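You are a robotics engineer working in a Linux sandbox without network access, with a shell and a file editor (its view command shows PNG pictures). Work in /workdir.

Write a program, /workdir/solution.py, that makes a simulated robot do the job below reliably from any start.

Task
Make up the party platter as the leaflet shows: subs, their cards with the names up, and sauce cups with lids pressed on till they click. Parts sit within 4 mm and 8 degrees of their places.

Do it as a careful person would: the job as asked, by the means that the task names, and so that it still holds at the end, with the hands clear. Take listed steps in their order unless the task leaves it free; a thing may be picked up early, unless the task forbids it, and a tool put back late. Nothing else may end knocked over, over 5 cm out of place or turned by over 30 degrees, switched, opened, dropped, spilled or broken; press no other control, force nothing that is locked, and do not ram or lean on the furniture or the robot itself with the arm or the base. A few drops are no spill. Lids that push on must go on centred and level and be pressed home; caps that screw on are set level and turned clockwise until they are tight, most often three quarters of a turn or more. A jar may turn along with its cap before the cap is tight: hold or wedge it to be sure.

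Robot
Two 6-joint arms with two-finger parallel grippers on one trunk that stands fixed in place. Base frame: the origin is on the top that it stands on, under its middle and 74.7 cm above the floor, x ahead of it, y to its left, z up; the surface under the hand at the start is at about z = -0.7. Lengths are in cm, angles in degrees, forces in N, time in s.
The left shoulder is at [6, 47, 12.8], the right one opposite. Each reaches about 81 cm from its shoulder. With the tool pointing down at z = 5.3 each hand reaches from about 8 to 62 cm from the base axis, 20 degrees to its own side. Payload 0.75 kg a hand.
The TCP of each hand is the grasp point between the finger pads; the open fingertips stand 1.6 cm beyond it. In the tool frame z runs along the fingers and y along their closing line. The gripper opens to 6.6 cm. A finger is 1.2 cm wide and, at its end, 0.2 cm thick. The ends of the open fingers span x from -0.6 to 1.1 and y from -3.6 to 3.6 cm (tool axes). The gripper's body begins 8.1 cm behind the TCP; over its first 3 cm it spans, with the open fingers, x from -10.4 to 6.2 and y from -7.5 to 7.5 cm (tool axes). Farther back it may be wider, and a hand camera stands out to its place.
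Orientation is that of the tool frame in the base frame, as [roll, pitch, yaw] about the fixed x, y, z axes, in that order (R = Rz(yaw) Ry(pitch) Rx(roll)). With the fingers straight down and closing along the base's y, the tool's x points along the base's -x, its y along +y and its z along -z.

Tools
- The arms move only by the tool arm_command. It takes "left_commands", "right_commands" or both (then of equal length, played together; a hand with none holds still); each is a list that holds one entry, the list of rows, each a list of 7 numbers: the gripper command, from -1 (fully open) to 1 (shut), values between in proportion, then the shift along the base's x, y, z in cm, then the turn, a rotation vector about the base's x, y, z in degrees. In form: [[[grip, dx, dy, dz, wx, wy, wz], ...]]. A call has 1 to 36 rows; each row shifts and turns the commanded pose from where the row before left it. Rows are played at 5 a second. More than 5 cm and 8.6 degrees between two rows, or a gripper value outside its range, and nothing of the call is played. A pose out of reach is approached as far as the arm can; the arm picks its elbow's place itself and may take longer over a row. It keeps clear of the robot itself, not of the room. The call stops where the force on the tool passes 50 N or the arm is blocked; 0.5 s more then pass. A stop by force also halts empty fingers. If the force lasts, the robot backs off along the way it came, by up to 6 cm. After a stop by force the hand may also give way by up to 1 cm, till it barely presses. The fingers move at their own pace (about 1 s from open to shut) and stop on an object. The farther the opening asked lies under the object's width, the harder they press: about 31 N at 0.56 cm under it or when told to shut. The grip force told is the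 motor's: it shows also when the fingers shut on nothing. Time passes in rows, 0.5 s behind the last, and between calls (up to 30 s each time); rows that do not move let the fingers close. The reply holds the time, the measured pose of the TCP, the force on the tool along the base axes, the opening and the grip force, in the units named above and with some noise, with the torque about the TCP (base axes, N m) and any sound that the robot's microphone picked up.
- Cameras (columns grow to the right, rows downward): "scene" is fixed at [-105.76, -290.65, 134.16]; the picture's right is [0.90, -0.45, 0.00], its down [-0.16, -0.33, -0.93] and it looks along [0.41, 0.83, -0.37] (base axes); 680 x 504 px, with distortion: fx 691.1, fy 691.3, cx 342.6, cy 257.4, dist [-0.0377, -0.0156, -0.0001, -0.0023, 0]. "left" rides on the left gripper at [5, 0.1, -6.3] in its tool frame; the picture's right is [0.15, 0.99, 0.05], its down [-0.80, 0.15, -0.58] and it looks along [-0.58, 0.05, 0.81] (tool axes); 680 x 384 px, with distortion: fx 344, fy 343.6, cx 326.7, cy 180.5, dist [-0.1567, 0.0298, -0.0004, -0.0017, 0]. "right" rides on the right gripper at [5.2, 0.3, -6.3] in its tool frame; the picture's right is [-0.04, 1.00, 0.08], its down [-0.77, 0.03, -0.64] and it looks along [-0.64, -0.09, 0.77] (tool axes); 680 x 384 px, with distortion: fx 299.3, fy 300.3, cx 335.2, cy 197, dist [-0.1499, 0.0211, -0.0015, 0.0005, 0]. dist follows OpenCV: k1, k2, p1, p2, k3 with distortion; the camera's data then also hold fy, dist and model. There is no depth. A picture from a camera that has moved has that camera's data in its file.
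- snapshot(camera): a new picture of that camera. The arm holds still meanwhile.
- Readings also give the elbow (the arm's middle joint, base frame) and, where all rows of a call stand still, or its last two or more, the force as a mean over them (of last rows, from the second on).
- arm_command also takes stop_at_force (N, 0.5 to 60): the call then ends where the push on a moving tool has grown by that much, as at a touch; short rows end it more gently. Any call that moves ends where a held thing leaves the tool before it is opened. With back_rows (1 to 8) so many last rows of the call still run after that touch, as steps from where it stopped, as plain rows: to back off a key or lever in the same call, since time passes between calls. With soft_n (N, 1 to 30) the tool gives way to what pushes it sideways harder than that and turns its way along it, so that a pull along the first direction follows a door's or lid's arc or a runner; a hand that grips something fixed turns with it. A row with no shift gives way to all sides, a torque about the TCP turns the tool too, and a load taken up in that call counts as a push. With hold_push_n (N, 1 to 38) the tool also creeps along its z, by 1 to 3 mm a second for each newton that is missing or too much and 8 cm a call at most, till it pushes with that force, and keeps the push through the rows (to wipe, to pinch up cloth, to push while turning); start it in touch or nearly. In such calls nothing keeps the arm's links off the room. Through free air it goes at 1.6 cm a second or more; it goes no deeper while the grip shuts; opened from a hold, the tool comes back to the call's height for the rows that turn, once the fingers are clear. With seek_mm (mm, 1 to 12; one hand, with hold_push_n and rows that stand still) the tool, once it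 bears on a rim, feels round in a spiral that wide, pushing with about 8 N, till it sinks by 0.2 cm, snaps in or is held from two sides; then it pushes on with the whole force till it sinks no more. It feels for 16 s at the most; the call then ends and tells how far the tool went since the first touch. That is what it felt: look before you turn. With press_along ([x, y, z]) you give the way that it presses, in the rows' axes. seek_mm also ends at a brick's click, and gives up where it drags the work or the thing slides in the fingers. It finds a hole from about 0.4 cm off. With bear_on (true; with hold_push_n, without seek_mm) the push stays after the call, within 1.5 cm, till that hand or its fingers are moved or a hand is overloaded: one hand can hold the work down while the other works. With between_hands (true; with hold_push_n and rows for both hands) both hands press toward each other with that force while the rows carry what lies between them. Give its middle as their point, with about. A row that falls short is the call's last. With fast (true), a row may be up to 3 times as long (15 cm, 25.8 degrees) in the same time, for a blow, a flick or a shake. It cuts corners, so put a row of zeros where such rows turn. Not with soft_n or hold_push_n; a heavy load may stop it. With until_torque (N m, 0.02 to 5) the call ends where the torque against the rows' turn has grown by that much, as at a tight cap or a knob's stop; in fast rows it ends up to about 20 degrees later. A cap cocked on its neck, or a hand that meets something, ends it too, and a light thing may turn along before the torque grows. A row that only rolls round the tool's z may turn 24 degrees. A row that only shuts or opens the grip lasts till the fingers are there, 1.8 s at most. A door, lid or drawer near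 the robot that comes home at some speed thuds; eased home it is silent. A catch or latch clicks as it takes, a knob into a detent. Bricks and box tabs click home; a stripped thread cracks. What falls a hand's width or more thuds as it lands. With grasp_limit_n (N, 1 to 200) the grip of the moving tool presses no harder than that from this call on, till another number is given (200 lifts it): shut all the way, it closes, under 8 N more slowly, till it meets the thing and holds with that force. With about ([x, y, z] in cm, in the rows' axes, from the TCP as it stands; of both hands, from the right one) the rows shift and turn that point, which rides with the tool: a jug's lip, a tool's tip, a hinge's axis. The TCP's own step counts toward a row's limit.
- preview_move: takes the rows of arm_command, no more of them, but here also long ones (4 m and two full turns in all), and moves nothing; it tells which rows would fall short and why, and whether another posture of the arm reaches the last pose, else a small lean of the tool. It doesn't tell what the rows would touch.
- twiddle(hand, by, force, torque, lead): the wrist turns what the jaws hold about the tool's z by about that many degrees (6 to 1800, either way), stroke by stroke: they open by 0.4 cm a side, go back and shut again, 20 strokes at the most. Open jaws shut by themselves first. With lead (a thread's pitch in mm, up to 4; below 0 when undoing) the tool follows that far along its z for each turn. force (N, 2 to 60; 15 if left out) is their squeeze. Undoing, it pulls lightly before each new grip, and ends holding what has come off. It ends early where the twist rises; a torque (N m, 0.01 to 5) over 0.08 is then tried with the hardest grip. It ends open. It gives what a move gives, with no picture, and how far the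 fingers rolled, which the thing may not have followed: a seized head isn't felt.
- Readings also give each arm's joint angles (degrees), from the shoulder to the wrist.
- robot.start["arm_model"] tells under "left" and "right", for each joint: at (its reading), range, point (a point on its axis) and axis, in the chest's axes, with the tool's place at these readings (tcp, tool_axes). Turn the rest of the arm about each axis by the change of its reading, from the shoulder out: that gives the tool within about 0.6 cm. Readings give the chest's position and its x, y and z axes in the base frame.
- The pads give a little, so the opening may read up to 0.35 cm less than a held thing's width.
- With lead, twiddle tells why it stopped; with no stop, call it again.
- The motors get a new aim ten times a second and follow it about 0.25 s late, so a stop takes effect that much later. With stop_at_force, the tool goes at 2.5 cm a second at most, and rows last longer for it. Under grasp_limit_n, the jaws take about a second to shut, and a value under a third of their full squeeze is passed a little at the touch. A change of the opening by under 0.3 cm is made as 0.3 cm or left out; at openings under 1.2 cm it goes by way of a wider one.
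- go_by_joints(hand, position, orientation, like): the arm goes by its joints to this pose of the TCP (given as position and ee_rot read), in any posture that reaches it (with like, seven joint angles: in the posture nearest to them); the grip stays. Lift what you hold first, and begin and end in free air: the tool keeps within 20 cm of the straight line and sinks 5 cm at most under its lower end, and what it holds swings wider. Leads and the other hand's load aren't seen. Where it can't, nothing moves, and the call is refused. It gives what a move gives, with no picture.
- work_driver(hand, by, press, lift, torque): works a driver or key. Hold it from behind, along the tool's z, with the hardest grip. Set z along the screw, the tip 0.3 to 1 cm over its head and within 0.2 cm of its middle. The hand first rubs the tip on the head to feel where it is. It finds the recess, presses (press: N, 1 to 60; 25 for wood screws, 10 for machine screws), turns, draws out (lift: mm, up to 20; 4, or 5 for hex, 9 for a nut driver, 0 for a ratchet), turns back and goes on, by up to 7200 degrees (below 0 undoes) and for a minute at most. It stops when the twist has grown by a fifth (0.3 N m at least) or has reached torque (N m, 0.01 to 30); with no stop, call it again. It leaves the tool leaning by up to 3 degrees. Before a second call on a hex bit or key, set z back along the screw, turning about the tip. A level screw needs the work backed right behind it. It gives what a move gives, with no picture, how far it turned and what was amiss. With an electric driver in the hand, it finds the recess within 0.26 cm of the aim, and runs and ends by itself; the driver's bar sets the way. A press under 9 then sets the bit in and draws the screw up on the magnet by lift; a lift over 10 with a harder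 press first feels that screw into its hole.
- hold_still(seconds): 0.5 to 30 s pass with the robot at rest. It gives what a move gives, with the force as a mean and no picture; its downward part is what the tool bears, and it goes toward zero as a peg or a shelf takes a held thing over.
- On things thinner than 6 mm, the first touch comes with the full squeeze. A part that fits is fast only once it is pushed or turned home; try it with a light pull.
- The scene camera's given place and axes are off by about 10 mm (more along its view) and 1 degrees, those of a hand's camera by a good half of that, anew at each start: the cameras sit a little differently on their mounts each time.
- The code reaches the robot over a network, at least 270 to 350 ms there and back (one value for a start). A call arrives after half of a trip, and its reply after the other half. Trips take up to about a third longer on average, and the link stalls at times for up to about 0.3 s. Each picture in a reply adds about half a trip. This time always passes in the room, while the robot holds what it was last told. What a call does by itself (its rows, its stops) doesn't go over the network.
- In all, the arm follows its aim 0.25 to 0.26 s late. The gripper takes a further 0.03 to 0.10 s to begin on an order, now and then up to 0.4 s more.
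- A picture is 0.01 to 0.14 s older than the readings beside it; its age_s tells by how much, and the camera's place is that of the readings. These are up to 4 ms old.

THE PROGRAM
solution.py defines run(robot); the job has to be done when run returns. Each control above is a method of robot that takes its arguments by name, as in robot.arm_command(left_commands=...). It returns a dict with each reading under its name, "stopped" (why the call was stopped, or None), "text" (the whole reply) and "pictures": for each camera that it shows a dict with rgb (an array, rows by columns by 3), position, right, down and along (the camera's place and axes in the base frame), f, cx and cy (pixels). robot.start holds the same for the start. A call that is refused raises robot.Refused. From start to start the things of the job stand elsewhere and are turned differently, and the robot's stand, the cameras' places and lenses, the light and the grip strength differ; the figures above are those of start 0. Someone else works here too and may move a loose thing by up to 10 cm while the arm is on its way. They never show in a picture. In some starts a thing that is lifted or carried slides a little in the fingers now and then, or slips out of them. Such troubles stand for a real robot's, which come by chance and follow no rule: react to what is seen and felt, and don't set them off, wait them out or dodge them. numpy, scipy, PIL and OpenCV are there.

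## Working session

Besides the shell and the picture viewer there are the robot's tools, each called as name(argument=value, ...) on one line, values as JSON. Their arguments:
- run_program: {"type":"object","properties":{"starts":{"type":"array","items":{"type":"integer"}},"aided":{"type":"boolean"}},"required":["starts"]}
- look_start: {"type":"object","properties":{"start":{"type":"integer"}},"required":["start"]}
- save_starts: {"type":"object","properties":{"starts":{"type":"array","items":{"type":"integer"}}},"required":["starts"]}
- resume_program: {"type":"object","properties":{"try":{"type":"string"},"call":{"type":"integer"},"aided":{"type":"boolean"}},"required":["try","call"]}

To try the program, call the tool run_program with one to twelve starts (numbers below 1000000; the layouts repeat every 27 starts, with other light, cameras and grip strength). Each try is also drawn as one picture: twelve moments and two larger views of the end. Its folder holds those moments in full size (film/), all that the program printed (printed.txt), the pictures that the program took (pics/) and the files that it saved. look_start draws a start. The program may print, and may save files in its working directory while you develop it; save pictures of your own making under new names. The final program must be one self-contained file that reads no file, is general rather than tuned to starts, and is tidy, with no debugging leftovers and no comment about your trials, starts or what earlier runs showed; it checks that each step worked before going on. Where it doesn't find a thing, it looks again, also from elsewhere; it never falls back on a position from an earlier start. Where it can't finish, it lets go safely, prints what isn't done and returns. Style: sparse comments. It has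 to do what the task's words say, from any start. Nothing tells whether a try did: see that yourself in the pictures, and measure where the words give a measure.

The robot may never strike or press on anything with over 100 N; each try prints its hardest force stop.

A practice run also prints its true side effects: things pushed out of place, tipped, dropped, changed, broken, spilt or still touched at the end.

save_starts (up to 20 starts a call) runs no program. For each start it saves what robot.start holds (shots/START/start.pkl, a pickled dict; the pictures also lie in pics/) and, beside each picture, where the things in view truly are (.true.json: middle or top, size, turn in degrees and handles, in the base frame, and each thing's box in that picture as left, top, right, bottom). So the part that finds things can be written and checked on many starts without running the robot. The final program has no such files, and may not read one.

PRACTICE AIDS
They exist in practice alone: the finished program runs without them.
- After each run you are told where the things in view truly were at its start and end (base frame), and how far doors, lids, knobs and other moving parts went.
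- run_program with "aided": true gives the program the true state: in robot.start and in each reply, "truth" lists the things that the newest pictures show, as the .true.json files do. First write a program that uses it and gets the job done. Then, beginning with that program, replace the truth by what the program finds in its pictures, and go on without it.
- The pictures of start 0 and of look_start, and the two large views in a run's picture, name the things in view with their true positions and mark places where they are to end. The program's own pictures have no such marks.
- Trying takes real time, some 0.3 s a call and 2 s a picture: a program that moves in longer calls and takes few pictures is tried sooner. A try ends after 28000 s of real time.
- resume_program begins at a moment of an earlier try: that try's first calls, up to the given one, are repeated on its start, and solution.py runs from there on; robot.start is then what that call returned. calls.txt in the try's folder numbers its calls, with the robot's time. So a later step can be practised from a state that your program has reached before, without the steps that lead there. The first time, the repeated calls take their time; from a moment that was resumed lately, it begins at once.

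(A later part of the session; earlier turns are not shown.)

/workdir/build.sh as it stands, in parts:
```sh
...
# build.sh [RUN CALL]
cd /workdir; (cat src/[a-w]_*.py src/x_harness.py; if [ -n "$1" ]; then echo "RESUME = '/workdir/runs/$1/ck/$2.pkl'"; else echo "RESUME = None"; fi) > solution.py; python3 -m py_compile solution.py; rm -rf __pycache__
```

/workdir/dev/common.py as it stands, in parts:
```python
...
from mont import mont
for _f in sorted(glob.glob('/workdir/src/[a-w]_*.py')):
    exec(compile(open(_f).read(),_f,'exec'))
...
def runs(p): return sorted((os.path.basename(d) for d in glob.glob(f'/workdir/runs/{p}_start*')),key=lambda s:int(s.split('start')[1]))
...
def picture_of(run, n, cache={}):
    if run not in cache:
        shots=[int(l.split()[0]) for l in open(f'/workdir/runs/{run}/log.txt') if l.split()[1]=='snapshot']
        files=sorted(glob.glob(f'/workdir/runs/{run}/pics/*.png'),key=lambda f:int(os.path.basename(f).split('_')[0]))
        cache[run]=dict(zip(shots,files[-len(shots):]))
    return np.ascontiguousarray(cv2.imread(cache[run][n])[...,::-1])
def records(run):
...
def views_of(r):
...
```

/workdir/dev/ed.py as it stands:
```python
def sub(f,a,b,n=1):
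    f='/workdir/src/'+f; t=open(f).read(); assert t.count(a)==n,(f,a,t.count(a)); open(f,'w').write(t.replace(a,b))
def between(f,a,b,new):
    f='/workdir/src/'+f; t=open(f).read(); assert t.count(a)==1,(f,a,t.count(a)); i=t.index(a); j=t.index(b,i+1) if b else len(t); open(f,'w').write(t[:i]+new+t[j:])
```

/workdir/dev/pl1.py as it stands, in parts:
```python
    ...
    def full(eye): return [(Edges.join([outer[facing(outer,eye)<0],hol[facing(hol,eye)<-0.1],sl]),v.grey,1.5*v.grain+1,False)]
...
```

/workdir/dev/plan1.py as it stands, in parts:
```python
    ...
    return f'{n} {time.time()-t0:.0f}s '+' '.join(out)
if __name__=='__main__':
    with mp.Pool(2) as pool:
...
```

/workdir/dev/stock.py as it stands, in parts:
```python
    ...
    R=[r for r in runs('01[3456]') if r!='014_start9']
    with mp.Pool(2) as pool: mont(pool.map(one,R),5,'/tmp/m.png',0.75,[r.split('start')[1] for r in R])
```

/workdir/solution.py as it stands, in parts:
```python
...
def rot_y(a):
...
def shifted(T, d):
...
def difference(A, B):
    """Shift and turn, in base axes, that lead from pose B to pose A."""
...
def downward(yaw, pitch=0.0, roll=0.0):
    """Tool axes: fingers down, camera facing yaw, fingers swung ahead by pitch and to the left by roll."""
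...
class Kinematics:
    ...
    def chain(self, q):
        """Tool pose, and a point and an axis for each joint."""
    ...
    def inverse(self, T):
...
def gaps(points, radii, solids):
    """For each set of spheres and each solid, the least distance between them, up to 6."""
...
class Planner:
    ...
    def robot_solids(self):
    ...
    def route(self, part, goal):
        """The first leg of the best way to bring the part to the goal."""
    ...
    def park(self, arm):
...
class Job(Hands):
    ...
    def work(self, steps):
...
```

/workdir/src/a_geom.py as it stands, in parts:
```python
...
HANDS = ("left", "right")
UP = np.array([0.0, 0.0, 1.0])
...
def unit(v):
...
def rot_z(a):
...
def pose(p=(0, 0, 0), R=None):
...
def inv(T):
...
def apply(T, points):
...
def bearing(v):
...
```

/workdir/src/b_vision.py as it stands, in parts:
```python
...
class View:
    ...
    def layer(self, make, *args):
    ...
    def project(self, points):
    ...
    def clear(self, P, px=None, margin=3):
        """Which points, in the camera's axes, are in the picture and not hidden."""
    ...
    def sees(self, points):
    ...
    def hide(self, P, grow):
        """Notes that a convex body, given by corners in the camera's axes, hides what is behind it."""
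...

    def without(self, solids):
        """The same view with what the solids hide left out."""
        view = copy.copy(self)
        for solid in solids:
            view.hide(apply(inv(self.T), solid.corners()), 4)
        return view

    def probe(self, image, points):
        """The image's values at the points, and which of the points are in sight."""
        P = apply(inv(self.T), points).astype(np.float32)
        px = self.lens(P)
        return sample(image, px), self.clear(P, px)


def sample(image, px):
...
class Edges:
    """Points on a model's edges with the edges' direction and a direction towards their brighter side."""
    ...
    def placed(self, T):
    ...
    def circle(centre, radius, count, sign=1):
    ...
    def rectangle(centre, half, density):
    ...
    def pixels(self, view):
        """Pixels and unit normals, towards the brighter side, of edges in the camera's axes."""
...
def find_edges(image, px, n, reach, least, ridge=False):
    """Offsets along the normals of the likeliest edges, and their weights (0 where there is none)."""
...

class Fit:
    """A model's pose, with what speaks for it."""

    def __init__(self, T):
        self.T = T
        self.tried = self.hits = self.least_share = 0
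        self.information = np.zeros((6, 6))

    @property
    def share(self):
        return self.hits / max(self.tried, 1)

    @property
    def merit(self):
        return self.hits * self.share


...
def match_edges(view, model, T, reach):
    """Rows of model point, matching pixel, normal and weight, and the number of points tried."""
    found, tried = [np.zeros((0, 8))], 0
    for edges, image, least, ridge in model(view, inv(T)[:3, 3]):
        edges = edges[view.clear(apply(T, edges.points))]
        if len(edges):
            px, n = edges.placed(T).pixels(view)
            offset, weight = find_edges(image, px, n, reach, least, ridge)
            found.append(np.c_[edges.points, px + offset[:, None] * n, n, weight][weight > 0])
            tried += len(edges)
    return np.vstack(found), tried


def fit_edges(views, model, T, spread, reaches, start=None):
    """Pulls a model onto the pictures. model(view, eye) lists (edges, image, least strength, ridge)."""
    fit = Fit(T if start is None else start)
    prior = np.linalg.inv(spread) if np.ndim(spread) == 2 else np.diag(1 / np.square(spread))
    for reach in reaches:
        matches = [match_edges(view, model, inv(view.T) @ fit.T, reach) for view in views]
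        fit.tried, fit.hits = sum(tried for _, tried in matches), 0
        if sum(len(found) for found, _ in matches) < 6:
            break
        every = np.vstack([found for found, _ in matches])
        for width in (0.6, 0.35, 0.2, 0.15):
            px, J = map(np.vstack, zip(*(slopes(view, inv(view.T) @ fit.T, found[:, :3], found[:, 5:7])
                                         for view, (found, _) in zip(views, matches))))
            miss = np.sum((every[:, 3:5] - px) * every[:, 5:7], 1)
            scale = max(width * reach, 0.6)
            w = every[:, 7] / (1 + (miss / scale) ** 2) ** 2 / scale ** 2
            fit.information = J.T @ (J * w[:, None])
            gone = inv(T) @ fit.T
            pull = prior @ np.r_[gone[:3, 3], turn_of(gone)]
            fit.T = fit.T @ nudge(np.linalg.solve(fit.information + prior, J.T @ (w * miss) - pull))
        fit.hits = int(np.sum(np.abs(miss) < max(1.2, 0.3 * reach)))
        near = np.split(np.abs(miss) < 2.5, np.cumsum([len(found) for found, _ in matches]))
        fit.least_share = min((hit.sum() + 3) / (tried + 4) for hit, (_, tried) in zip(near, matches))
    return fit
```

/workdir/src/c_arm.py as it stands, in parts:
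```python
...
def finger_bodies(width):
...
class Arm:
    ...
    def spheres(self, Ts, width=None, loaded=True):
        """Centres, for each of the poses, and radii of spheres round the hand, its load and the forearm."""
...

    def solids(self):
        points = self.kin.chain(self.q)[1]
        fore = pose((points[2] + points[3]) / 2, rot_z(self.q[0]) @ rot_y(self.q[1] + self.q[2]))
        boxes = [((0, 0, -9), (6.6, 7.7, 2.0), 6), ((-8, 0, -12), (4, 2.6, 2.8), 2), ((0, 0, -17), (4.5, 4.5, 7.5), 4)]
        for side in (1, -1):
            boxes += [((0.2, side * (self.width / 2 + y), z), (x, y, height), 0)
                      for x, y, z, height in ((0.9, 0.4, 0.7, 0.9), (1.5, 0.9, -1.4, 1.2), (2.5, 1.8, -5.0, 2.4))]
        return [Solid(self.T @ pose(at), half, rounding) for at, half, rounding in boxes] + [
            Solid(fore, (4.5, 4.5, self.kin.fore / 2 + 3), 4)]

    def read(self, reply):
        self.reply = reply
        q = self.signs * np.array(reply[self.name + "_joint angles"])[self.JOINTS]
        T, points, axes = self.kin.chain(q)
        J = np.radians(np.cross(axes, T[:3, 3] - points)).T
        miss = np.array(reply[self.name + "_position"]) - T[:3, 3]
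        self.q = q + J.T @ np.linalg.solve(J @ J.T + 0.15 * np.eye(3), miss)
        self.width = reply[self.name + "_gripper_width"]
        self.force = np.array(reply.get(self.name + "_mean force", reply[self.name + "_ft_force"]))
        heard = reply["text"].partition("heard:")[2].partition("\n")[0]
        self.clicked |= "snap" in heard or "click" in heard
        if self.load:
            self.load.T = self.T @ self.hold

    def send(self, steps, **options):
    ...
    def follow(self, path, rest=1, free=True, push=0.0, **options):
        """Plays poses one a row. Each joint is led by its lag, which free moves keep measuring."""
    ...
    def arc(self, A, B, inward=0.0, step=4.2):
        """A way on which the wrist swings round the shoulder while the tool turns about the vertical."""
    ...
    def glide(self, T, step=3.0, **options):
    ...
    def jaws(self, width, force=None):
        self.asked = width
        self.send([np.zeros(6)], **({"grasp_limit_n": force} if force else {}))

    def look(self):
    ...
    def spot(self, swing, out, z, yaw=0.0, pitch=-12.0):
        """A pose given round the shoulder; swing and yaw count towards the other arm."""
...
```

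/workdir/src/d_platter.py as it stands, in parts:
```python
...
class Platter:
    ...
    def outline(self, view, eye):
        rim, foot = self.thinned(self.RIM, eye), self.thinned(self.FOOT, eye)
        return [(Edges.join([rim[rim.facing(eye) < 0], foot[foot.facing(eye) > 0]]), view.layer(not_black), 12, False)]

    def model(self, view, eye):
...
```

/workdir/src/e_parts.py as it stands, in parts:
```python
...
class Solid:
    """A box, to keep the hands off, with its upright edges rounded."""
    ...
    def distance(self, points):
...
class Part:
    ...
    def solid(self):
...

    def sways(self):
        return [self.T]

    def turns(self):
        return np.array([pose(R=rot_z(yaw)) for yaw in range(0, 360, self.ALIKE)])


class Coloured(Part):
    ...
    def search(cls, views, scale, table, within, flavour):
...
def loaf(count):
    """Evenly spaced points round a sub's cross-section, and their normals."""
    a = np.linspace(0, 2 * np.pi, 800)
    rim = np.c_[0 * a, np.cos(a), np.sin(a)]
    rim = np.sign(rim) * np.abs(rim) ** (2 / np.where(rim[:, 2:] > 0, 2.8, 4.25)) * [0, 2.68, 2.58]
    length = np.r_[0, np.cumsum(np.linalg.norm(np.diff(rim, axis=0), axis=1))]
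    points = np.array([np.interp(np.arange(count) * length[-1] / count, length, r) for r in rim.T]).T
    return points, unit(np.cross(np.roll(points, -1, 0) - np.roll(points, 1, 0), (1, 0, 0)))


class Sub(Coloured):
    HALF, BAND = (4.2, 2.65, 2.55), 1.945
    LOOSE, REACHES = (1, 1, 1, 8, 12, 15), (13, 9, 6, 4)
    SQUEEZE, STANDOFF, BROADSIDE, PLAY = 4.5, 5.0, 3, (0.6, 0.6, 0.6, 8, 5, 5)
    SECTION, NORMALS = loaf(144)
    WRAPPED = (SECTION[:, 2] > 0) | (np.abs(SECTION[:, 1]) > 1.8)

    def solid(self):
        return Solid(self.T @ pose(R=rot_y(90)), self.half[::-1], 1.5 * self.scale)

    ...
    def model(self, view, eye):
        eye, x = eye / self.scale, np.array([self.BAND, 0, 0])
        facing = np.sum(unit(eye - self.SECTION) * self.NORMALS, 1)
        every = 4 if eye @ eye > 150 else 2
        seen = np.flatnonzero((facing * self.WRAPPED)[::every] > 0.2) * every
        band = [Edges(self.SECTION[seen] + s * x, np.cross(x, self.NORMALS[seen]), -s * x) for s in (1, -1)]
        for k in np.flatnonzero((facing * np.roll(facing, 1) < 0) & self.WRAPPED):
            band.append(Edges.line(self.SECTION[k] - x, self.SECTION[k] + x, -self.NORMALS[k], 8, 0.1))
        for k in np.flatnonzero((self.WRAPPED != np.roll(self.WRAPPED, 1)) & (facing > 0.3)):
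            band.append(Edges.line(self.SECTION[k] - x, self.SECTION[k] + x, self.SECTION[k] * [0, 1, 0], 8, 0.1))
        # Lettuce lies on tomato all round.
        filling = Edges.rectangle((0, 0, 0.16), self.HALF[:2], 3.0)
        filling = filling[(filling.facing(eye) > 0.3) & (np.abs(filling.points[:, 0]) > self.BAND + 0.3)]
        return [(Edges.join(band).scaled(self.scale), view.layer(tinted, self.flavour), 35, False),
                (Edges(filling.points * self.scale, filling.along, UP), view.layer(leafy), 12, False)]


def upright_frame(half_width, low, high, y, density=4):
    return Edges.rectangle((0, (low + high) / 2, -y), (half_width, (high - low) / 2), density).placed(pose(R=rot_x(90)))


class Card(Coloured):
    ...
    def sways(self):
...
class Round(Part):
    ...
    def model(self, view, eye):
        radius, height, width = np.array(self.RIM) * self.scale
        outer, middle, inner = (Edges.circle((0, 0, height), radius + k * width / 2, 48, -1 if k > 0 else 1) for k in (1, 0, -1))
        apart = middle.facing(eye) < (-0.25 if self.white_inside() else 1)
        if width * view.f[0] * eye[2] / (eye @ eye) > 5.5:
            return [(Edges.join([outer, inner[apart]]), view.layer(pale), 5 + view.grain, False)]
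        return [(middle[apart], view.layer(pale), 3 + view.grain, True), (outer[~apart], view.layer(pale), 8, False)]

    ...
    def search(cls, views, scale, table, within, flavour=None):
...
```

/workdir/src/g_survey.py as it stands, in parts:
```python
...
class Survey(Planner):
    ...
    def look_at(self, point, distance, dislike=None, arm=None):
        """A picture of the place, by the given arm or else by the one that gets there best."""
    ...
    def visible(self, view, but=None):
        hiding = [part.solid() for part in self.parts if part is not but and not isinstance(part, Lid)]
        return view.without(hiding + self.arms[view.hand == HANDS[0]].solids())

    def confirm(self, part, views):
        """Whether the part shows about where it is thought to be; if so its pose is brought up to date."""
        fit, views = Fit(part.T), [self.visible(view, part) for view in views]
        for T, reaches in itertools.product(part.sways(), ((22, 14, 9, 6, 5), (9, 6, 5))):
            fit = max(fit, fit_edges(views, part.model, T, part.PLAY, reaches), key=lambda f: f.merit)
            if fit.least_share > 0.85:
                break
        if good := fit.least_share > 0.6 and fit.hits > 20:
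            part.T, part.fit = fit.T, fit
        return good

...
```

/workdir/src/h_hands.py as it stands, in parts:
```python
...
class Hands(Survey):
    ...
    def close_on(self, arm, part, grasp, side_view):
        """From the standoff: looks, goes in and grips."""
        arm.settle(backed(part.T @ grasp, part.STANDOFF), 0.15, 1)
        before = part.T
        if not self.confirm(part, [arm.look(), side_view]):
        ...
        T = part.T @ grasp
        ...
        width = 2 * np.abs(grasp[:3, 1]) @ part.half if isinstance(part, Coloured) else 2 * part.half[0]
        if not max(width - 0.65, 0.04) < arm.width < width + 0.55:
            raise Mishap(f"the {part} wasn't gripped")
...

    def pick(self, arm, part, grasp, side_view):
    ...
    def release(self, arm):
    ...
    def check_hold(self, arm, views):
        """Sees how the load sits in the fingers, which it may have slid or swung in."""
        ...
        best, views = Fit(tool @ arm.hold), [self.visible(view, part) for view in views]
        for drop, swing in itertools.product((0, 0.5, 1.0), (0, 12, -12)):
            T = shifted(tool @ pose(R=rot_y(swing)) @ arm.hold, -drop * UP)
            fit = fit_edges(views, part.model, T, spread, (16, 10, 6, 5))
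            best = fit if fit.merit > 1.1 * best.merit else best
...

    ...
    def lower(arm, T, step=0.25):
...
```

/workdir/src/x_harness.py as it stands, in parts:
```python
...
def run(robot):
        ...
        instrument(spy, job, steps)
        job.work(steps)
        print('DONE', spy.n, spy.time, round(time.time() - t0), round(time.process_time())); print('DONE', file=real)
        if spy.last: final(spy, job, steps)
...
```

```bash
cd /workdir && python3 - <<'EOF'
t=open('dev/common.py').read()
i=t.index("        shots=[int("); j=t.index("    return np.ascontiguousarray(cv2.imread")
t=t[:i]+'''        cache[run]={}
        for h in HANDS:
            shots=[int(l.split()[0]) for l in open(f'/workdir/runs/{run}/log.txt') if l.split()[1]=='snapshot' and h in l]
            files=sorted(glob.glob(f'/workdir/runs/{run}/pics/*_{h}.png'),key=lambda f:int(os.path.basename(f).split('_')[0]))
            cache[run].update(zip(shots,files[-len(shots):]))
'''+t[j:]
open('dev/common.py','w').write(t)
EOF
cat > dev/sub2.py <<'EOF'
from common import *
def cases(runs_,kind):
    out=[]
    for run in runs_:
        for r in records(run):
            p=r['part']
            if isinstance(p,kind) and r['P'] is not None:
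                tp=[t for t in r['truth'] if 'platter' in t['name']]
                ts=[t for t in r['truth'] if t['name'].endswith(kind.__name__.lower())]
                if not tp or not ts: continue
                t=min(ts,key=lambda t:np.linalg.norm(t['centre']-r['T0'][:3,3]))
                if np.linalg.norm(t['centre']-r['T0'][:3,3])>2.5: continue
                P=r['P']; yaw=tp[0]['yaw']+180*round((bearing(P[:3,0])-tp[0]['yaw'])/180)
                r['c']=apply(P,apply(inv(pose(tp[0]['centre'],rot_z(yaw))),t['centre'])-0.89*p.scale*UP); r['t']=t
                r['V']=views_of(r); out.append(r)
    return out
def report(C,fitter,verbose=False):
    E=[]
    for r in C:
        f=fitter(r); T=f.T; L=rot_z(bearing(T[:3,0]))
        if (L[:,0]@(r['V'][0].T[:3,3]-T[:3,3]))<0: L=L@rot_z(180)
        up=L.T@T[:3,2]; s=np.sign(L[:,1]@(r['V'][-1].T[:3,3]-T[:3,3]))
        E.append([*(L.T@(T[:3,3]-r['c'])*[1,s,1]),*(np.degrees(up[:2])*[1,s]*(r['t']['tilt']<2)),f.share])
        if verbose: print(r['run'],r['n'],r['name'],r['part'],np.array(E[-1]))
    E=np.array(E); print(len(E),'mean',E.mean(0),'std',E.std(0),'max',np.abs(E).max(0)); return E
if __name__=='__main__':
    C=cases(runs('026'),Sub)
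    report(C,lambda r:r['fit'])
    free=lambda r:fit_edges(r['V'],r['part'].model,r['fit'].T,(1,1,1,15,15,15),(6,5,4))
    report(C,free)
    # cross-section from the band's ends
    im=np.full((700,700,3),255,np.uint8); k=110
    for r in C:
        if r['name']!='confirm' or r['t']['tilt']>0: continue
        p=r['part']; T=pose([*r['fit'].T[:2,3],r['c'][2]],rot_z(bearing(r['fit'].T[:3,0])))
        T=fit_edges(r['V'],p.model,T,(1,1,.001,.01,.01,5),(6,5,4)).T
        for v in r['V']:
            M=inv(v.T)@T; e=p.model(v,inv(M)[:3,3])[0][0]; e=e[v.clear(apply(M,e.points))]
            px,n=e.placed(M).pixels(v); off,w=find_edges(v.layer(tinted,p.flavour),px,n,8,35)
            d=np.linalg.norm(apply(M,e.points),axis=1)/v.f[0]
            for q,a,b,o,ww in zip(e.points,e.along,e.bright,off*d,w):
                if ww and abs(a[0])>.9:
                    q=(q+unit(b)*o)/p.scale; cv2.circle(im,(int(350+k*abs(q[1])*(1 if v is r['V'][0] else -1)),int(350-k*q[2])),1,(0,0,255),-1)
    for q,w in zip(Sub.SECTION,Sub.WRAPPED): cv2.circle(im,(int(350+k*q[1]),int(350-k*q[2])),1+int(w),(0,0,0),-1)
    cv2.imwrite('/tmp/m.png',im)
EOF
cd dev && python3 sub2.py
```

```text
54 mean [ 0.02 -0.04  0.04  0.01  0.    0.8 ] std [0.12 0.16 0.13 0.94 2.47 0.1 ] max [0.47 0.46 0.34 3.15 8.68 1.  ]
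54 mean [ 0.02 -0.04  0.05  0.03 -0.11  0.76] std [0.12 0.17 0.13 1.08 3.24 0.11] max [ 0.48  0.47  0.35  3.74 12.16  0.99]
```

View /tmp/m.png

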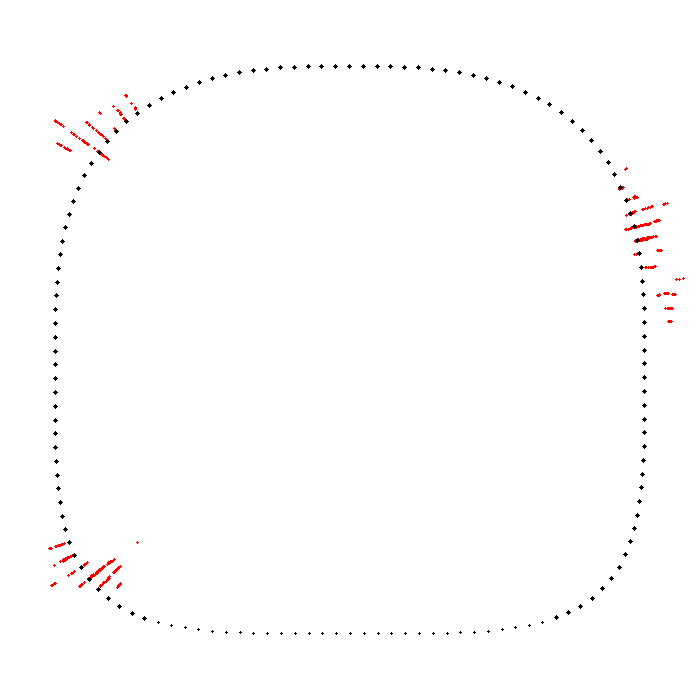

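```bash
cd /workdir/dev && cat > /tmp/z.py <<'EOF'
from sub2 import *
C=[r for r in cases(['026_start2','026_start5'],Sub) if r['name']=='confirm' and r['t']['tilt']==0]
tiles=[]
for r in [C[k] for k in (0,4,7,10)]:
    p=r['part']; T=pose(r['c'],rot_z(bearing(r['fit'].T[:3,0])))
    for v in r['V']:
        c=v.project(T[:3,3]); h=int(5.2*v.f[0]/np.linalg.norm(v.T[:3,3]-T[:3,3])); k=175/h
        M=np.array([[k,0,175-k*c[0]],[0,k,175-k*c[1]]]); im=cv2.warpAffine(bgr(v.rgb),M,(350,350),flags=cv2.INTER_CUBIC)
        for e,*_ in p.model(v,apply(inv(T),v.T[:3,3])):
            P=apply(T,e.points)
            for q in v.project(P)[v.sees(P)]: cv2.circle(im,tuple(np.round((M@[*q,1])*8).astype(int)),9,(255,255,0),-1,cv2.LINE_AA,3)
        tiles.append(im)
cv2.imwrite('/tmp/m.png',np.vstack([np.hstack(tiles[i::2]) for i in (0,1)]))
EOF
python3 - < /tmp/z.py
```

```text
(no output)
```

View /tmp/m.png

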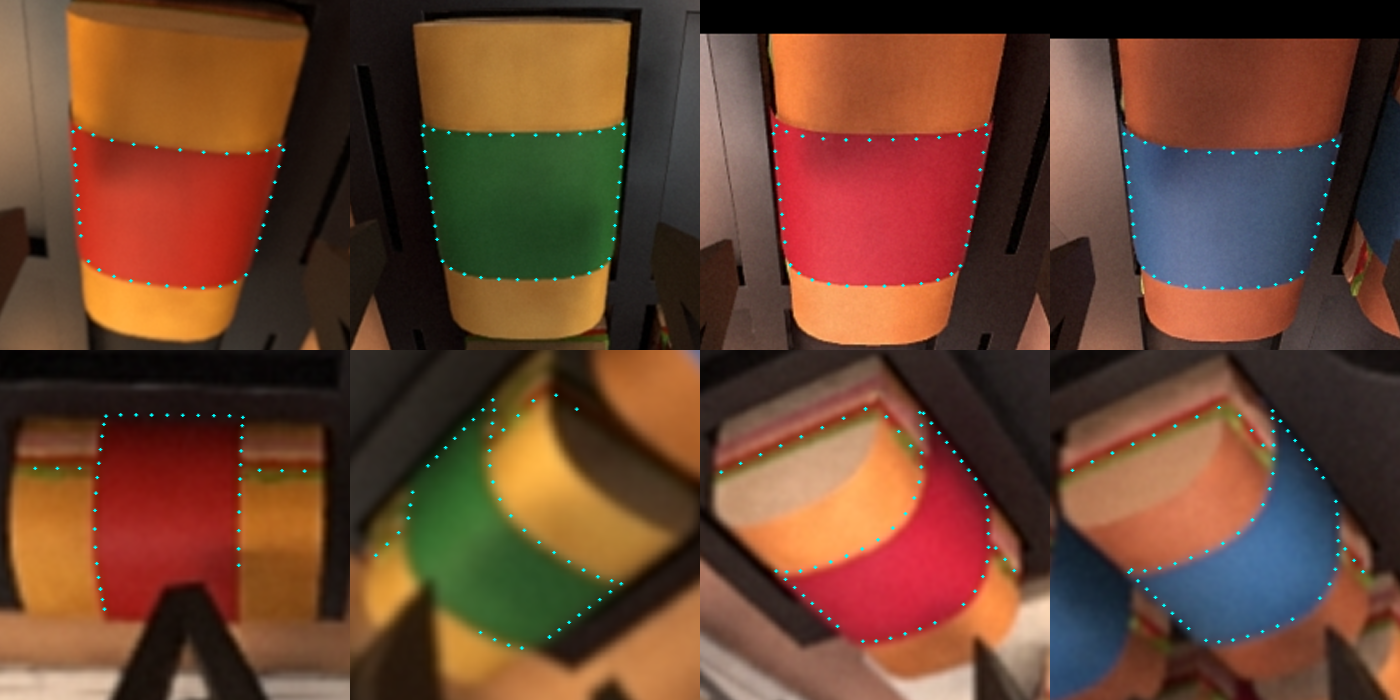

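```bash
cd /workdir/dev && python3 - <<'EOF'
from ed import *
sub('b_vision.py','''class Fit:
''','''def steepest(rgb, px, n):
    """Offsets to where the colour changes fastest; blur carries a tint beyond its true edge."""
    steps = np.arange(-18, 19) / 2
    grid = px[:, None, None] + steps[None, :, None, None] * n[:, None, None] \\
        + np.array([-1.5, 0.0, 1.5])[None, None, :, None] * (n[:, ::-1] * [-1, 1])[:, None, None]
    slope = ndimage.gaussian_filter1d(sample(rgb, grid).mean(2), 2.2, axis=1, order=1)
    g = np.sum(slope[:, 10:-10] * slope[:, 15:-15].sum(1, keepdims=True), 2)
    weight = np.maximum(g - 0.6 * g.max(1, keepdims=True), 1e-9)
    return weight @ steps[10:-10] / weight.sum(1)


class Fit:
''')
sub('b_vision.py','''    for edges, image, least, ridge in model(''','''    for edges, image, least, kind in model(''')
sub('b_vision.py','''find_edges(image, px, n, reach, least, ridge)
''','''find_edges(image, px, n, reach, least, kind == "line")
            if kind == "tint" and reach <= 6:
                offset += steepest(view.rgb, px + offset[:, None] * n, n)
''')
sub('b_vision.py','least strength, ridge).','least strength, kind).')
import re
for f in ('d_platter.py','e_parts.py'):
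    t=open('/workdir/src/'+f).read()
    t=re.sub(r'(self\.flavour\), \d+), False\)',r'\1, "tint")',t)
    t=t.replace(', False)',', "step")').replace('view.grain, True)','view.grain, "line")')
    open('/workdir/src/'+f,'w').write(t)
EOF
grep -c '"step"' ../src/[de]_*.py; cat > sub3.py <<'EOF'
from sub2 import *
import common
C=cases(runs('026')+['021_start0','022_start0'],Sub)
def setup(w,h,et,eb,band,fz,low):
    a = np.linspace(0, 2 * np.pi, 800); rim = np.c_[0 * a, np.cos(a), np.sin(a)]
    rim = np.sign(rim) * np.abs(rim) ** (2 / np.where(rim[:, 2:] > 0, et, eb)) * [0, w, h]
    length = np.r_[0, np.cumsum(np.linalg.norm(np.diff(rim, axis=0), axis=1))]
    S = np.array([np.interp(np.arange(144) * length[-1] / 144, length, r) for r in rim.T]).T
    Sub.SECTION,Sub.NORMALS,Sub.BAND=S,unit(np.cross(np.roll(S, -1, 0) - np.roll(S, 1, 0), (1, 0, 0))),band
    Sub.WRAPPED=S[:,2]>low
    def model(p):
        def m(v,eye):
            a,b=p.model(v,eye); b[0].points[:,2]=fz*p.scale; return [a,b]
        return m
    return lambda r:fit_edges(r['V'],model(r['part']),r['fit'].T,(1,1,1,15,15,15),(9,6,5,4))
base=[2.68,2.58,2.8,4.25,1.945,.16,-2.45]
def ev(x):
    print(x,end=' '); E=report(C,setup(*x)); return np.mean(np.sum((E[:,:5]*[1,1,1,.04,.04])**2,1))**.5-0.1*E[:,5].mean()
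if __name__=='__main__':
    import io,contextlib
    best=ev(base); x=list(base)
    for it in range(3):
        for k,d in enumerate((.05,.04,.2,.8,.03,.06,.5)):
            for s in (1,-1):
                y=list(x); y[k]=round(y[k]+s*d,3)
                with contextlib.redirect_stdout(io.StringIO()): e=ev(y)
                if e<best-1e-4: best,x=e,y; break
        ev(x)
EOF
time python3 sub3.py
```

```text
../src/d_platter.py:4
../src/e_parts.py:6
[2.68, 2.58, 2.8, 4.25, 1.945, 0.16, -2.45] 66 mean [-0.02 -0.05  0.02  0.84  0.18  0.77] std [0.12 0.16 0.13 1.23 2.39 0.1 ] max [0.54 0.5  0.41 5.34 6.54 0.96]
[2.68, 2.62, 2.8, 3.45, 1.975, 0.1, -1.95] 66 mean [ 0.   -0.05 -0.03  0.22 -0.35  0.82] std [0.12 0.16 0.12 0.81 2.08 0.12] max [0.61 0.48 0.45 4.24 6.79 1.  ]
[2.63, 2.62, 2.6, 2.65, 1.975, 0.1, -1.95] 66 mean [-0.   -0.01 -0.02  0.37 -0.94  0.78] std [0.08 0.14 0.1  0.69 2.36 0.07] max [0.32 0.39 0.39 3.22 7.76 1.  ]
[2.63, 2.62, 2.4, 2.65, 1.975, 0.1, -1.95] 66 mean [ 0.    0.02  0.01  0.43 -0.99  0.74] std [0.07 0.13 0.09 0.63 2.03 0.08] max [0.21 0.34 0.37 3.06 6.46 0.91]
real	0m47.078s
user	0m47.026s
sys	0m0.240s
```

```bash
cd /workdir/dev && cat > /tmp/z.py <<'EOF'
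from sub3 import *
F=setup(2.68, 2.62, 2.8, 3.45, 1.975, 0.1, -1.95)
E=report(C,F); o=np.argsort(-np.linalg.norm(E[:,:3],axis=1))
tiles=[]
for k in o[:12]: print(C[k]['run'],C[k]['n'],C[k]['name'],E[k])
for r in [C[k] for k in o[[0,1,2,3]]]:
    p=r['part']; f=F(r)
    for v in r['V']:
        T=pose(r['c'],rot_z(bearing(r['fit'].T[:3,0])))
        c=v.project(T[:3,3]); h=int(5.2*v.f[0]/np.linalg.norm(v.T[:3,3]-T[:3,3])); k=175/h
        M=np.array([[k,0,175-k*c[0]],[0,k,175-k*c[1]]]); im=cv2.warpAffine(bgr(v.rgb),M,(350,350),flags=cv2.INTER_CUBIC)
        for T,col in ((T,(255,255,255)),(f.T,(255,255,0))):
          for e,*_ in p.model(v,apply(inv(T),v.T[:3,3])):
            P=apply(T,e.points)
            for q in v.project(P)[v.sees(P)]: cv2.circle(im,tuple(np.round((M@[*q,1])*8).astype(int)),11,col,-1,cv2.LINE_AA,3)
        tiles.append(im)
cv2.imwrite('/tmp/m.png',np.vstack([np.hstack(tiles[i::2]) for i in (0,1)]))
EOF
python3 - < /tmp/z.py
```

```text
66 mean [ 0.   -0.05 -0.03  0.22 -0.35  0.82] std [0.12 0.16 0.12 0.81 2.08 0.12] max [0.61 0.48 0.45 4.24 6.79 1.  ]
026_start2 188 check_hold [-0.61 -0.07 -0.44  4.24 -2.24  0.66]
026_start2 211 check_hold [-0.52 -0.02 -0.45  0.    0.    0.72]
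026_start6 124 check_hold [-0.01  0.48 -0.06 -0.   -0.    0.63]
026_start6 298 check_hold [ 0.02 -0.47 -0.06  0.2  -6.79  0.75]
026_start6 324 check_hold [ 0.06 -0.45 -0.02 -0.   -0.    0.78]
022_start0 250 check_hold [-0.06 -0.14 -0.39  3.31 -0.78  0.74]
022_start0 125 check_hold [-0.23 -0.06 -0.32  0.   -0.    0.75]
026_start6 275 check_hold [ 0.09 -0.36 -0.07  0.92 -3.23  0.77]
026_start4 223 check_hold [ 0.05 -0.37 -0.02  0.   -0.    0.78]
026_start2 147 check_hold [-0.05  0.27 -0.16  0.   -0.    0.63]
026_start6 230 check_hold [ 0.   -0.31 -0.04  0.75 -5.66  0.72]
026_start4 147 check_hold [-0.03 -0.27 -0.11 -0.   -0.    0.78]
```

View /tmp/m.png

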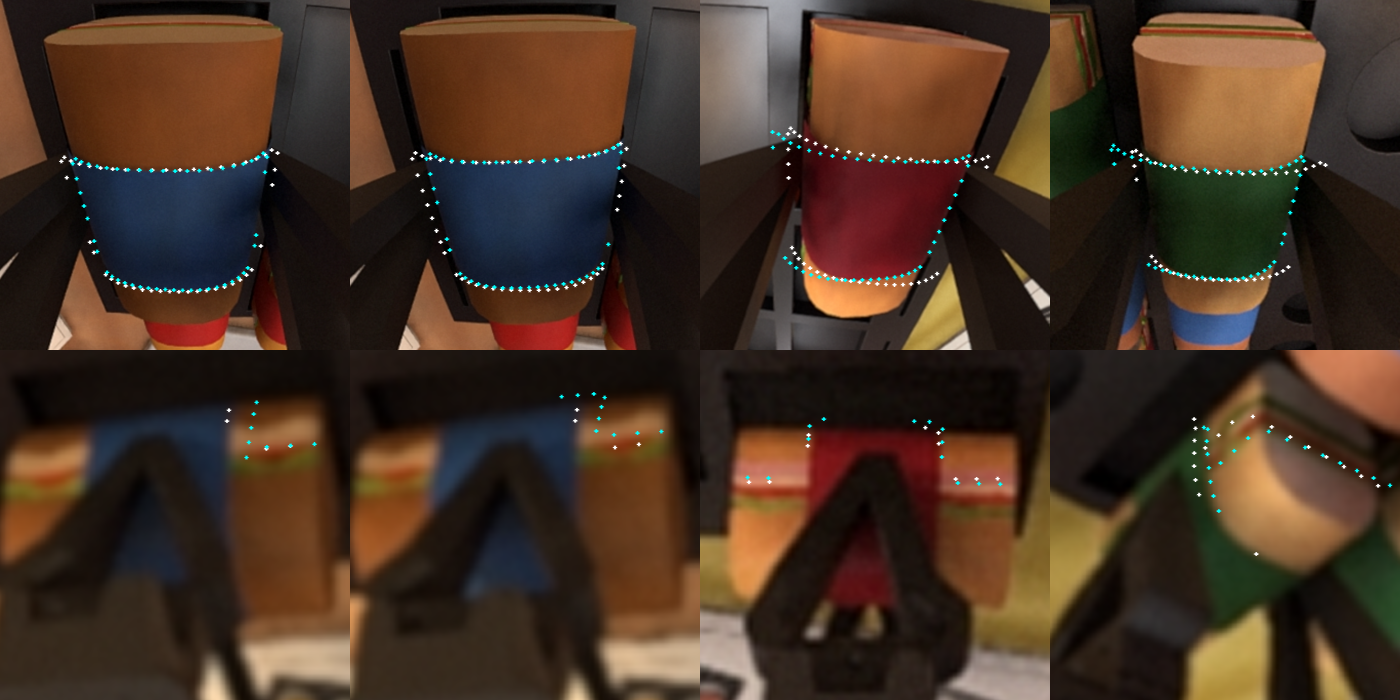

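```bash
cd /workdir/dev && cat > /tmp/z.py <<'EOF'
from sub3 import *
setup(2.70, 2.60, 2.8, 3.8, 1.96, 0.12, -1.95)
def scan(r):
    p=r['part']; best=[]
    for k in np.arange(.76,1.06,.02):
        ax=np.abs(r['fit'].T[:3,:3].T@r['V'][0].tool[:3,1]); ax=r['fit'].T[:3,:3].T@r['V'][0].tool[:3,1]; M=np.eye(3)-(1-k)*np.outer(ax,ax)
        def m(v,eye):
            return [(Edges(e.points@M,e.along,e.bright),*rest) for e,*rest in p.model(v,eye@np.linalg.inv(M))]
        f=fit_edges(r['V'][:1],m,pose(r['c'],rot_z(bearing(r['fit'].T[:3,0]))),(.15,.15,.02,1,1,3),(12,8,5,4)); best.append((f.merit,k,f.share))
    b=np.array(best); w=b[:,0]>=.97*b[:,0].max()
    return r['V'][0].width/p.scale/2/p.HALF[1],b[w,1].mean(),b[w,2].mean(),(b[w,1].mean()*2*p.half[1]-r['V'][0].width)
for S in ([r for r in C if r['name']=='check_hold' and r['t']['tilt']<3][::2],[r for r in C if r['name']=='confirm'][::5],[r for r in cases(['025_start0','026_start5'],Cup) if r['name']=='check_hold']):
    print(np.array([scan(r) for r in S]).T)
EOF
python3 - < /tmp/z.py
```

```text
[[ 0.9   0.91  0.9   0.9   0.94  0.91  0.82  0.86  0.86  0.86  0.98  0.97]
 [ 0.9   0.9   0.9   0.92  0.94  0.92  0.82  0.88  0.86  0.85  0.96  0.96]
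 [ 0.94  0.97  0.95  0.96  0.91  0.93  0.91  0.96  0.91  0.96  0.98  0.24]
 [-0.01 -0.04  0.02  0.11  0.01  0.06  0.01  0.08 -0.02 -0.07 -0.09 -0.05]]
[[ 1.13  1.13  1.08  1.16  1.07  1.06  1.17]
 [ 1.    1.    1.01  1.01  1.02  0.98  1.  ]
 [ 0.97  0.9   0.95  0.94  0.95  1.    1.  ]
 [-0.7  -0.68 -0.39 -0.81 -0.25 -0.41 -0.9 ]]
[[0.93 0.92 0.94 0.94 0.93 0.94 0.93 0.93]
 [0.98 0.98 1.   0.99 1.   0.98 0.98 1.  ]
 [0.78 0.73 0.8  0.76 0.74 0.73 0.68 0.84]
 [0.27 0.31 0.3  0.28 0.39 0.22 0.25 0.36]]
```

```bash
cd /workdir/dev && python3 - <<'EOF'
from ed import *
sub('x_harness.py','''        job.work(steps)
''','''        EXP(job, steps, spy) if 'EXP' in globals() else job.work(steps)
''')
sub('e_parts.py','2.8, 4.25)) * [0, 2.68, 2.58]','2.8, 3.8)) * [0, 2.7, 2.6]')
sub('e_parts.py','(4.2, 2.65, 2.55), 1.945','(4.2, 2.65, 2.55), 1.96')
sub('e_parts.py','Edges.rectangle((0, 0, 0.16), self.HALF[:2], 3.0)','Edges.rectangle((0, 0, 0.12), self.HALF[:2], 3.0)')
sub('e_parts.py','''    def sways(self):
        return [self.T]
''','''    def sways(self):
        return [self.T]

    def model_in_grip(self, axis, width):
        return self.model
''')
sub('e_parts.py','''

def upright_frame(''','''
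    def model_in_grip(self, axis, width):
        squash = pose(R=np.eye(3) - (1 - width / (2 * self.half[1])) * np.outer(axis, axis))
        return lambda view, eye: [(edges.placed(squash), *rest) for edges, *rest in self.model(view, eye)]


def upright_frame(''')
sub('h_hands.py','''        for drop, swing in itertools''','''        model = part.model_in_grip(arm.hold[1, :3], arm.width)
        for drop, swing in itertools''')
sub('h_hands.py','fit_edges(views, part.model, T, spread, (16, 10, 6, 5))','fit_edges(views, model, T, spread, (16, 10, 6, 5))')
between('c_arm.py','    def solids(self):','    def read(','''    def solids(self, fingers=True):
        points = self.kin.chain(self.q)[1]
        fore = pose((points[2] + points[3]) / 2, rot_z(self.q[0]) @ rot_y(self.q[1] + self.q[2]))
        boxes = [((0, 0, -9), (2.7, 7.7, 1.6), 1), ((5.1, 0, -8.3), (2.4, 2.3, 2.4), 1),
                 ((-8, 0, -12), (4, 2.6, 2.8), 2), ((0, 0, -17), (4.5, 4.5, 7.5), 4)]
        for side in (1, -1) * fingers:
            boxes += [((0.2, side * (self.width / 2 + y), z), (x, y, height), 0)
                      for x, y, z, height in ((0.9, 0.4, 0.7, 0.9), (1.5, 0.9, -1.4, 1.2), (2.5, 1.8, -5.0, 2.4))]
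        return [Solid(self.T @ pose(at), half, rounding) for at, half, rounding in boxes] + [
            Solid(fore, (4.5, 4.5, self.kin.fore / 2 + 3), 4)]

    def hulls(self):
        return [solid.corners() for solid in self.solids(False)] + [apply(self.T, body) for body in finger_bodies(self.width)]

''')
between('b_vision.py','    def without(','    def probe(','''    def without(self, hulls):
        """The same view with what these convex bodies hide left out."""
        view = copy.copy(self)
        for corners in hulls:
            view.hide(apply(inv(self.T), corners), 4)
        return view

''')
between('g_survey.py','        hiding = [part.solid()','    def confirm(','''        hulls = [part.solid().corners() for part in self.parts if part is not but and not isinstance(part, Lid)]
        return view.without(hulls + self.arms[view.hand == HANDS[0]].hulls())

''')
sub('c_arm.py','''        self.send([np.zeros(6)], **({"grasp_limit_n": force} if force else {}))''','''        self.send([np.zeros(6)] * (4 if force else 1), **({"grasp_limit_n": force} if force else {}))''')
sub('h_hands.py','max(width - 0.65, 0.04)','0.7 * width - 0.12')
EOF
cd ..; ./build.sh 026_start6 109; ls runs/026_start6/ck | head -3; cat >> solution.py <<'EOF'
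def EXP(job, steps, spy):
    import re
    arm = job.arms[0]; L = []
    def rows(path, A):
        out = []
        for B in path: out.append([-1, *map(float, difference(B, A))]); A = B
        return out
    for target, swing in (('base', 40), ('base', -10), ('trunk', 0)):
      for z, yaw, pitch in ((1, 0, 0), (4, 0, 0), (8, 0, 0), (13, 0, 0), (4, 45, 0), (4, 90, 0), (8, 90, 0), (8, -70, 0), (4, 135, 0), (4, 0, -25), (8, 60, -20), (4, 0, 20)):
        if target == 'base':
            path = [arm.spot(swing, out, z, yaw, pitch) for out in [28] + list(np.arange(22, 8, -0.6))]
        else:
            path = [pose((out, 2, z), downward(-yaw, pitch)) for out in [28] + list(np.arange(20, 4, -0.7))]
        lead = arm.arc(arm.aim, path[0])[::-4][::-1]
        r = spy.robot.preview_move(left_commands=[rows(lead + path, arm.aim)])
        m = re.search(r'row (\d+): ([^;]*)', r['text'])
        if not m: print(target, z, yaw, pitch, r['text'][:100]); continue
        T = (lead + path)[int(m[1]) - 1]; P, R = arm.spheres(T[None])
        g = gaps(P, R, job.robot_solids()[:4])[0]; k = (job.robot_solids()[g.argmin()].distance(P[0]) - R).argmin()
        print(target, swing, z, yaw, pitch, m[2][-20:], round(np.hypot(*(T[:2, 3] - (arm.kin.shoulder[:2] if target == 'base' else 0))), 1), g.round(1), k, arm.kin.inverse(T).round()[1:3])
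    sub = min((p for p in job.parts if isinstance(p, Sub)), key=lambda p: np.linalg.norm(p.at - (32, 33, 3)))
    leg = job.route(sub, job.platter.T @ steps[0][0].T); arm = leg.arm
    Sub.SQUEEZE = 2
    job.pick(arm, sub, leg.grasp, job.look_at(sub.at, 15, None, arm))
    T = arm.T
    for f in (2, 3, 4.5, 6, 8, 12, 200):
        arm.jaws(0, f); print(f, arm.width, arm.reply['left_grip_force'])
        if f < 4:
            arm.follow([shifted(T, (0, 4 * (k % 4 > 1), 4 * (k % 2))) for k in range(9)]); job.check_hold(arm, [arm.look()])
    arm.glide(shifted(T, -2.4 * UP), 0.5); job.release(arm); job.confirm(sub, [arm.look()]); job.park(arm); spy.last = []
EOF
```

```text
109.pkl
134.pkl
161.pkl
```

resume_program(try="026_start6", call=109, aided=true)

```text
start 6: the program ran to its end; ended at 223 s after 57 calls; force stops 0; side effects: pp ham0 broken; pp ham0 is still touched; picture: runs/027_start6/film.png
truly, at the start (base frame, cm): party platter middle [40.6, -7.0, 0.4], turned -68.0 degrees; ham sub middle [32.0, 33.4, 3.2], turned 29.0 degrees; ham sub middle [20.2, 31.9, 3.2], turned 152.0 degrees; ham card middle [42.0, -36.5, 3.6], turned -74.0 degrees; turkey sub middle [29.9, 16.4, 3.2], turned -169.0 degrees; turkey sub middle [50.6, 29.7, 2.9], turned 18.0 degrees; turkey card middle [50.3, -34.2, 3.6], turned 106.0 degrees; veggie sub middle [18.0, 6.5, 2.0], turned 126.0 degrees; veggie sub middle [19.8, 21.5, 2.4], turned -93.0 degrees; veggie card middle [46.1, -35.4, 3.6], turned -74.0 degrees; marinara sauce cup middle [24.1, -24.5, 1.3], turned -132.0 degrees; garlic sauce cup middle [16.4, -32.0, 1.3], turned 178.0 degrees; pesto sauce cup middle [37.3, -59.3, 1.3], turned 79.0 degrees; honey mustard sauce cup middle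 [19.0, -6.0, 1.3], turned -114.0 degrees; sauce lid middle [30.8, -49.0, 0.1], turned 140.0 degrees; sauce lid middle [34.1, -41.8, 0.1], turned 175.0 degrees
truly, at the end (base frame, cm): party platter middle [40.6, -7.0, 0.4], turned -68.0 degrees; ham sub middle [31.1, 34.4, 3.0], turned 33.0 degrees; ham sub middle [20.2, 31.9, 3.2], turned 152.0 degrees; ham card middle [42.0, -36.5, 3.6], turned -74.0 degrees; turkey sub middle [29.9, 16.4, 3.2], turned -169.0 degrees; turkey sub middle [50.6, 29.7, 2.9], turned 18.0 degrees; turkey card middle [50.3, -34.2, 3.6], turned 106.0 degrees; veggie sub middle [18.0, 6.5, 2.0], turned 126.0 degrees; veggie sub middle [19.8, 21.5, 2.4], turned -93.0 degrees; veggie card middle [46.1, -35.4, 3.6], turned -74.0 degrees; marinara sauce cup middle [24.1, -24.5, 1.3], turned -132.0 degrees; garlic sauce cup middle [16.4, -32.0, 1.3], turned 178.0 degrees; pesto sauce cup middle [37.3, -59.3, 1.3], turned 79.0 degrees; honey mustard sauce cup middle [19.0, -6.0, 1.3], turned -114.0 degrees; sauce lid middle [30.8, -49.0, 0.1], turned 140.0 degrees; sauce lid middle [34.1, -41.8, 0.1], turned 175.0 degrees
FAILED Blocked('stopped in row 1 (left hand): the held thing left the tool; the commanded pose is now the measured one')
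```

```bash
cd /workdir && cut -c1-150 runs/027_start6/out.txt
```

```text
base 40 1 0 0 eet the robot's body 16.6 [6.  6.  1.7 1.2] 34 [-18. 156.]
base 40 4 0 0 eet the robot's body 12.4 [ 6.   6.   2.3 -3. ] 34 [-35. 159.]
base 40 8 0 0 eet the robot's body 11.8 [ 6.   6.   6.  -1.3] 34 [-43. 154.]
base 13 0 0 every row is in reach
base 40 4 45 0 eet the robot's body 16.6 [6.  6.  2.3 2.3] 29 [-24. 153.]
base 40 4 90 0 eet the robot's body 16.6 [6.  6.  2.3 0.5] 24 [-24. 153.]
base 40 8 90 0 eet the robot's body 15.4 [6.  6.  6.  0.3] 24 [-33. 149.]
base 40 8 -70 0 eet the robot's body 15.4 [6.  6.  6.  0.3] 33 [-33. 149.]
base 40 4 135 0 eet the robot's body 16.6 [6.  6.  2.9 0.9] 35 [-24. 153.]
base 40 4 0 -25 eet the robot's body 11.8 [6.  6.  2.4 0.3] 34 [-13. 148.]
base 40 8 60 -20 eet the robot's body 14.8 [6.  6.  6.  1.5] 17 [-23. 145.]
base 40 4 0 20 eet the robot's body 14.8 [ 6.   6.   2.3 -3. ] 34 [-48. 167.]
base -10 1 0 0 eet the robot's body 16.6 [6.  6.  4.1 1.2] 34 [-18. 156.]
base -10 4 0 0 eet the robot's body 13.0 [ 6.   6.   2.5 -2.4] 34 [-34. 158.]
base -10 8 0 0 eet the robot's body 11.8 [ 6.   6.   6.  -1.3] 34 [-43. 154.]
base 13 0 0 every row is in reach
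base -10 4 45 0 eet the robot's body 15.4 [6.  6.  3.1 1.2] 29 [-27. 155.]
base -10 4 90 0 eet the robot's body 16.6 [6.  6.  3.3 0.5] 24 [-24. 153.]
base -10 8 90 0 eet the robot's body 15.4 [6.  6.  6.  0.3] 24 [-33. 149.]
base -10 8 -70 0 eet the robot's body 15.4 [6.  6.  6.  0.3] 33 [-33. 149.]
base -10 4 135 0 eet the robot's body 16.6 [6.  6.  3.8 0.9] 35 [-24. 153.]
base -10 4 0 -25 eet the robot's body 12.4 [6.  6.  2.5 0.9] 34 [-12. 147.]
base -10 8 60 -20 eet the robot's body 14.2 [6.  6.  6.  0.9] 17 [-24. 146.]
base -10 4 0 20 eet the robot's body 14.8 [ 6.   6.   3.8 -3. ] 34 [-48. 167.]
trunk 0 1 0 0 eet the robot's body 8.3 [ 0.5 -2.2  6.   6. ] 34 [28. 93.]
trunk 0 4 0 0 eet the robot's body 7.0 [ 0.2 -3.2  6.   6. ] 34 [25. 91.]
trunk 0 8 0 0 eet the robot's body 5.7 [ 1.4 -3.8  6.   6. ] 34 [22. 88.]
trunk 13 0 0 every row is in reach
trunk 0 4 45 0 eet the robot's body 9.0 [-0.6 -1.2  6.   6. ] 29 [25. 91.]
trunk 0 4 90 0 eet the robot's body 9.0 [-0.6 -2.6  6.   6. ] 24 [25. 91.]
trunk 0 8 90 0 eet the robot's body 7.7 [ 1.4 -3.8  6.   6. ] 24 [22. 88.]
trunk 0 8 -70 0 eet the robot's body 7.0 [ 1.4 -2.1  6.   6. ] 16 [22. 88.]
trunk 0 4 135 0 eet the robot's body 7.0 [-0.4 -3.   6.   6. ] 36 [25. 91.]
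trunk 0 4 0 -25 eet the robot's body 6.3 [-0.8 -0.6  6.   6. ] 1 [28. 90.]
trunk 0 8 60 -20 eet the robot's body 7.0 [ 1.5 -2.3  6.   6. ] 17 [35. 69.]
trunk 0 4 0 20 eet the robot's body 10.4 [ 2.3 -4.6  6.   6. ] 39 [26. 92.]
113     confirm ham sub l 1 78 1.0 [ 0.05 -0.02 -0.09  1.89 -0.31 -0.17] | err [-0.68 -0.2  -0.06] yaw 1 tilt 4/0
116       move 10 [-0.07 -0.12  0.05  0.13 -0.21  0.04] F [ 0. -1.  2.] 
2 4.46 2.1
121     check_hold  l 1 47 0.87 [-0.03  0.03  0.   -3.79 -1.17 -0.31] 
122   !! stopped in row 4 (left hand): the held thing left the tool; the commanded pose is now the measured one  
3 4.03 1.7
124     check_hold  l 9 26 0.52 [  0.03  -0.11  -0.6    5.15 -10.16   0.07] 
4.5 3.6 5.2
6 3.6 5.3
8 3.56 5.7
12 3.17 11.1
200 2.12 20.2
130   !! stopped in row 1 (left hand): the held thing left the tool; the commanded pose is now the measured one  
Traceback (most recent call last):
  File "solution.py", line 2083, in run
    EXP(job, steps, spy) if 'EXP' in globals() else job.work(steps)
    ~~~^^^^^^^^^^^^^^^^^
  File "solution.py", line 2118, in EXP
    arm.glide(shifted(T, -2.4 * UP), 0.5); job.release(arm); job.confirm(sub, [arm.look()]); job.park(arm); spy.last = []
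    ~~~~~~~~~^^^^^^^^^^^^^^^^^^^^^^^^^^^^
  File "solution.py", line 636, in glide
    self.follow(self.line(self.T, T, step), **options)
    ~~~~~~~~~~~^^^^^^^^^^^^^^^^^^^^^^^^^^^^^^^^^^^^^^^
  File "solution.py", line 2054, in follow
    follow0(a, path, rest, free, push, **k)
    ~~~~~~~^^^^^^^^^^^^^^^^^^^^^^^^^^^^^^^^
  File "solution.py", line 591, in follow
    raise Blocked(self.reply["stopped"] or "out of reach")
<run_path>.Blocked: stopped in row 1 (left hand): the held thing left the tool; the commanded pose is now the measured one
```

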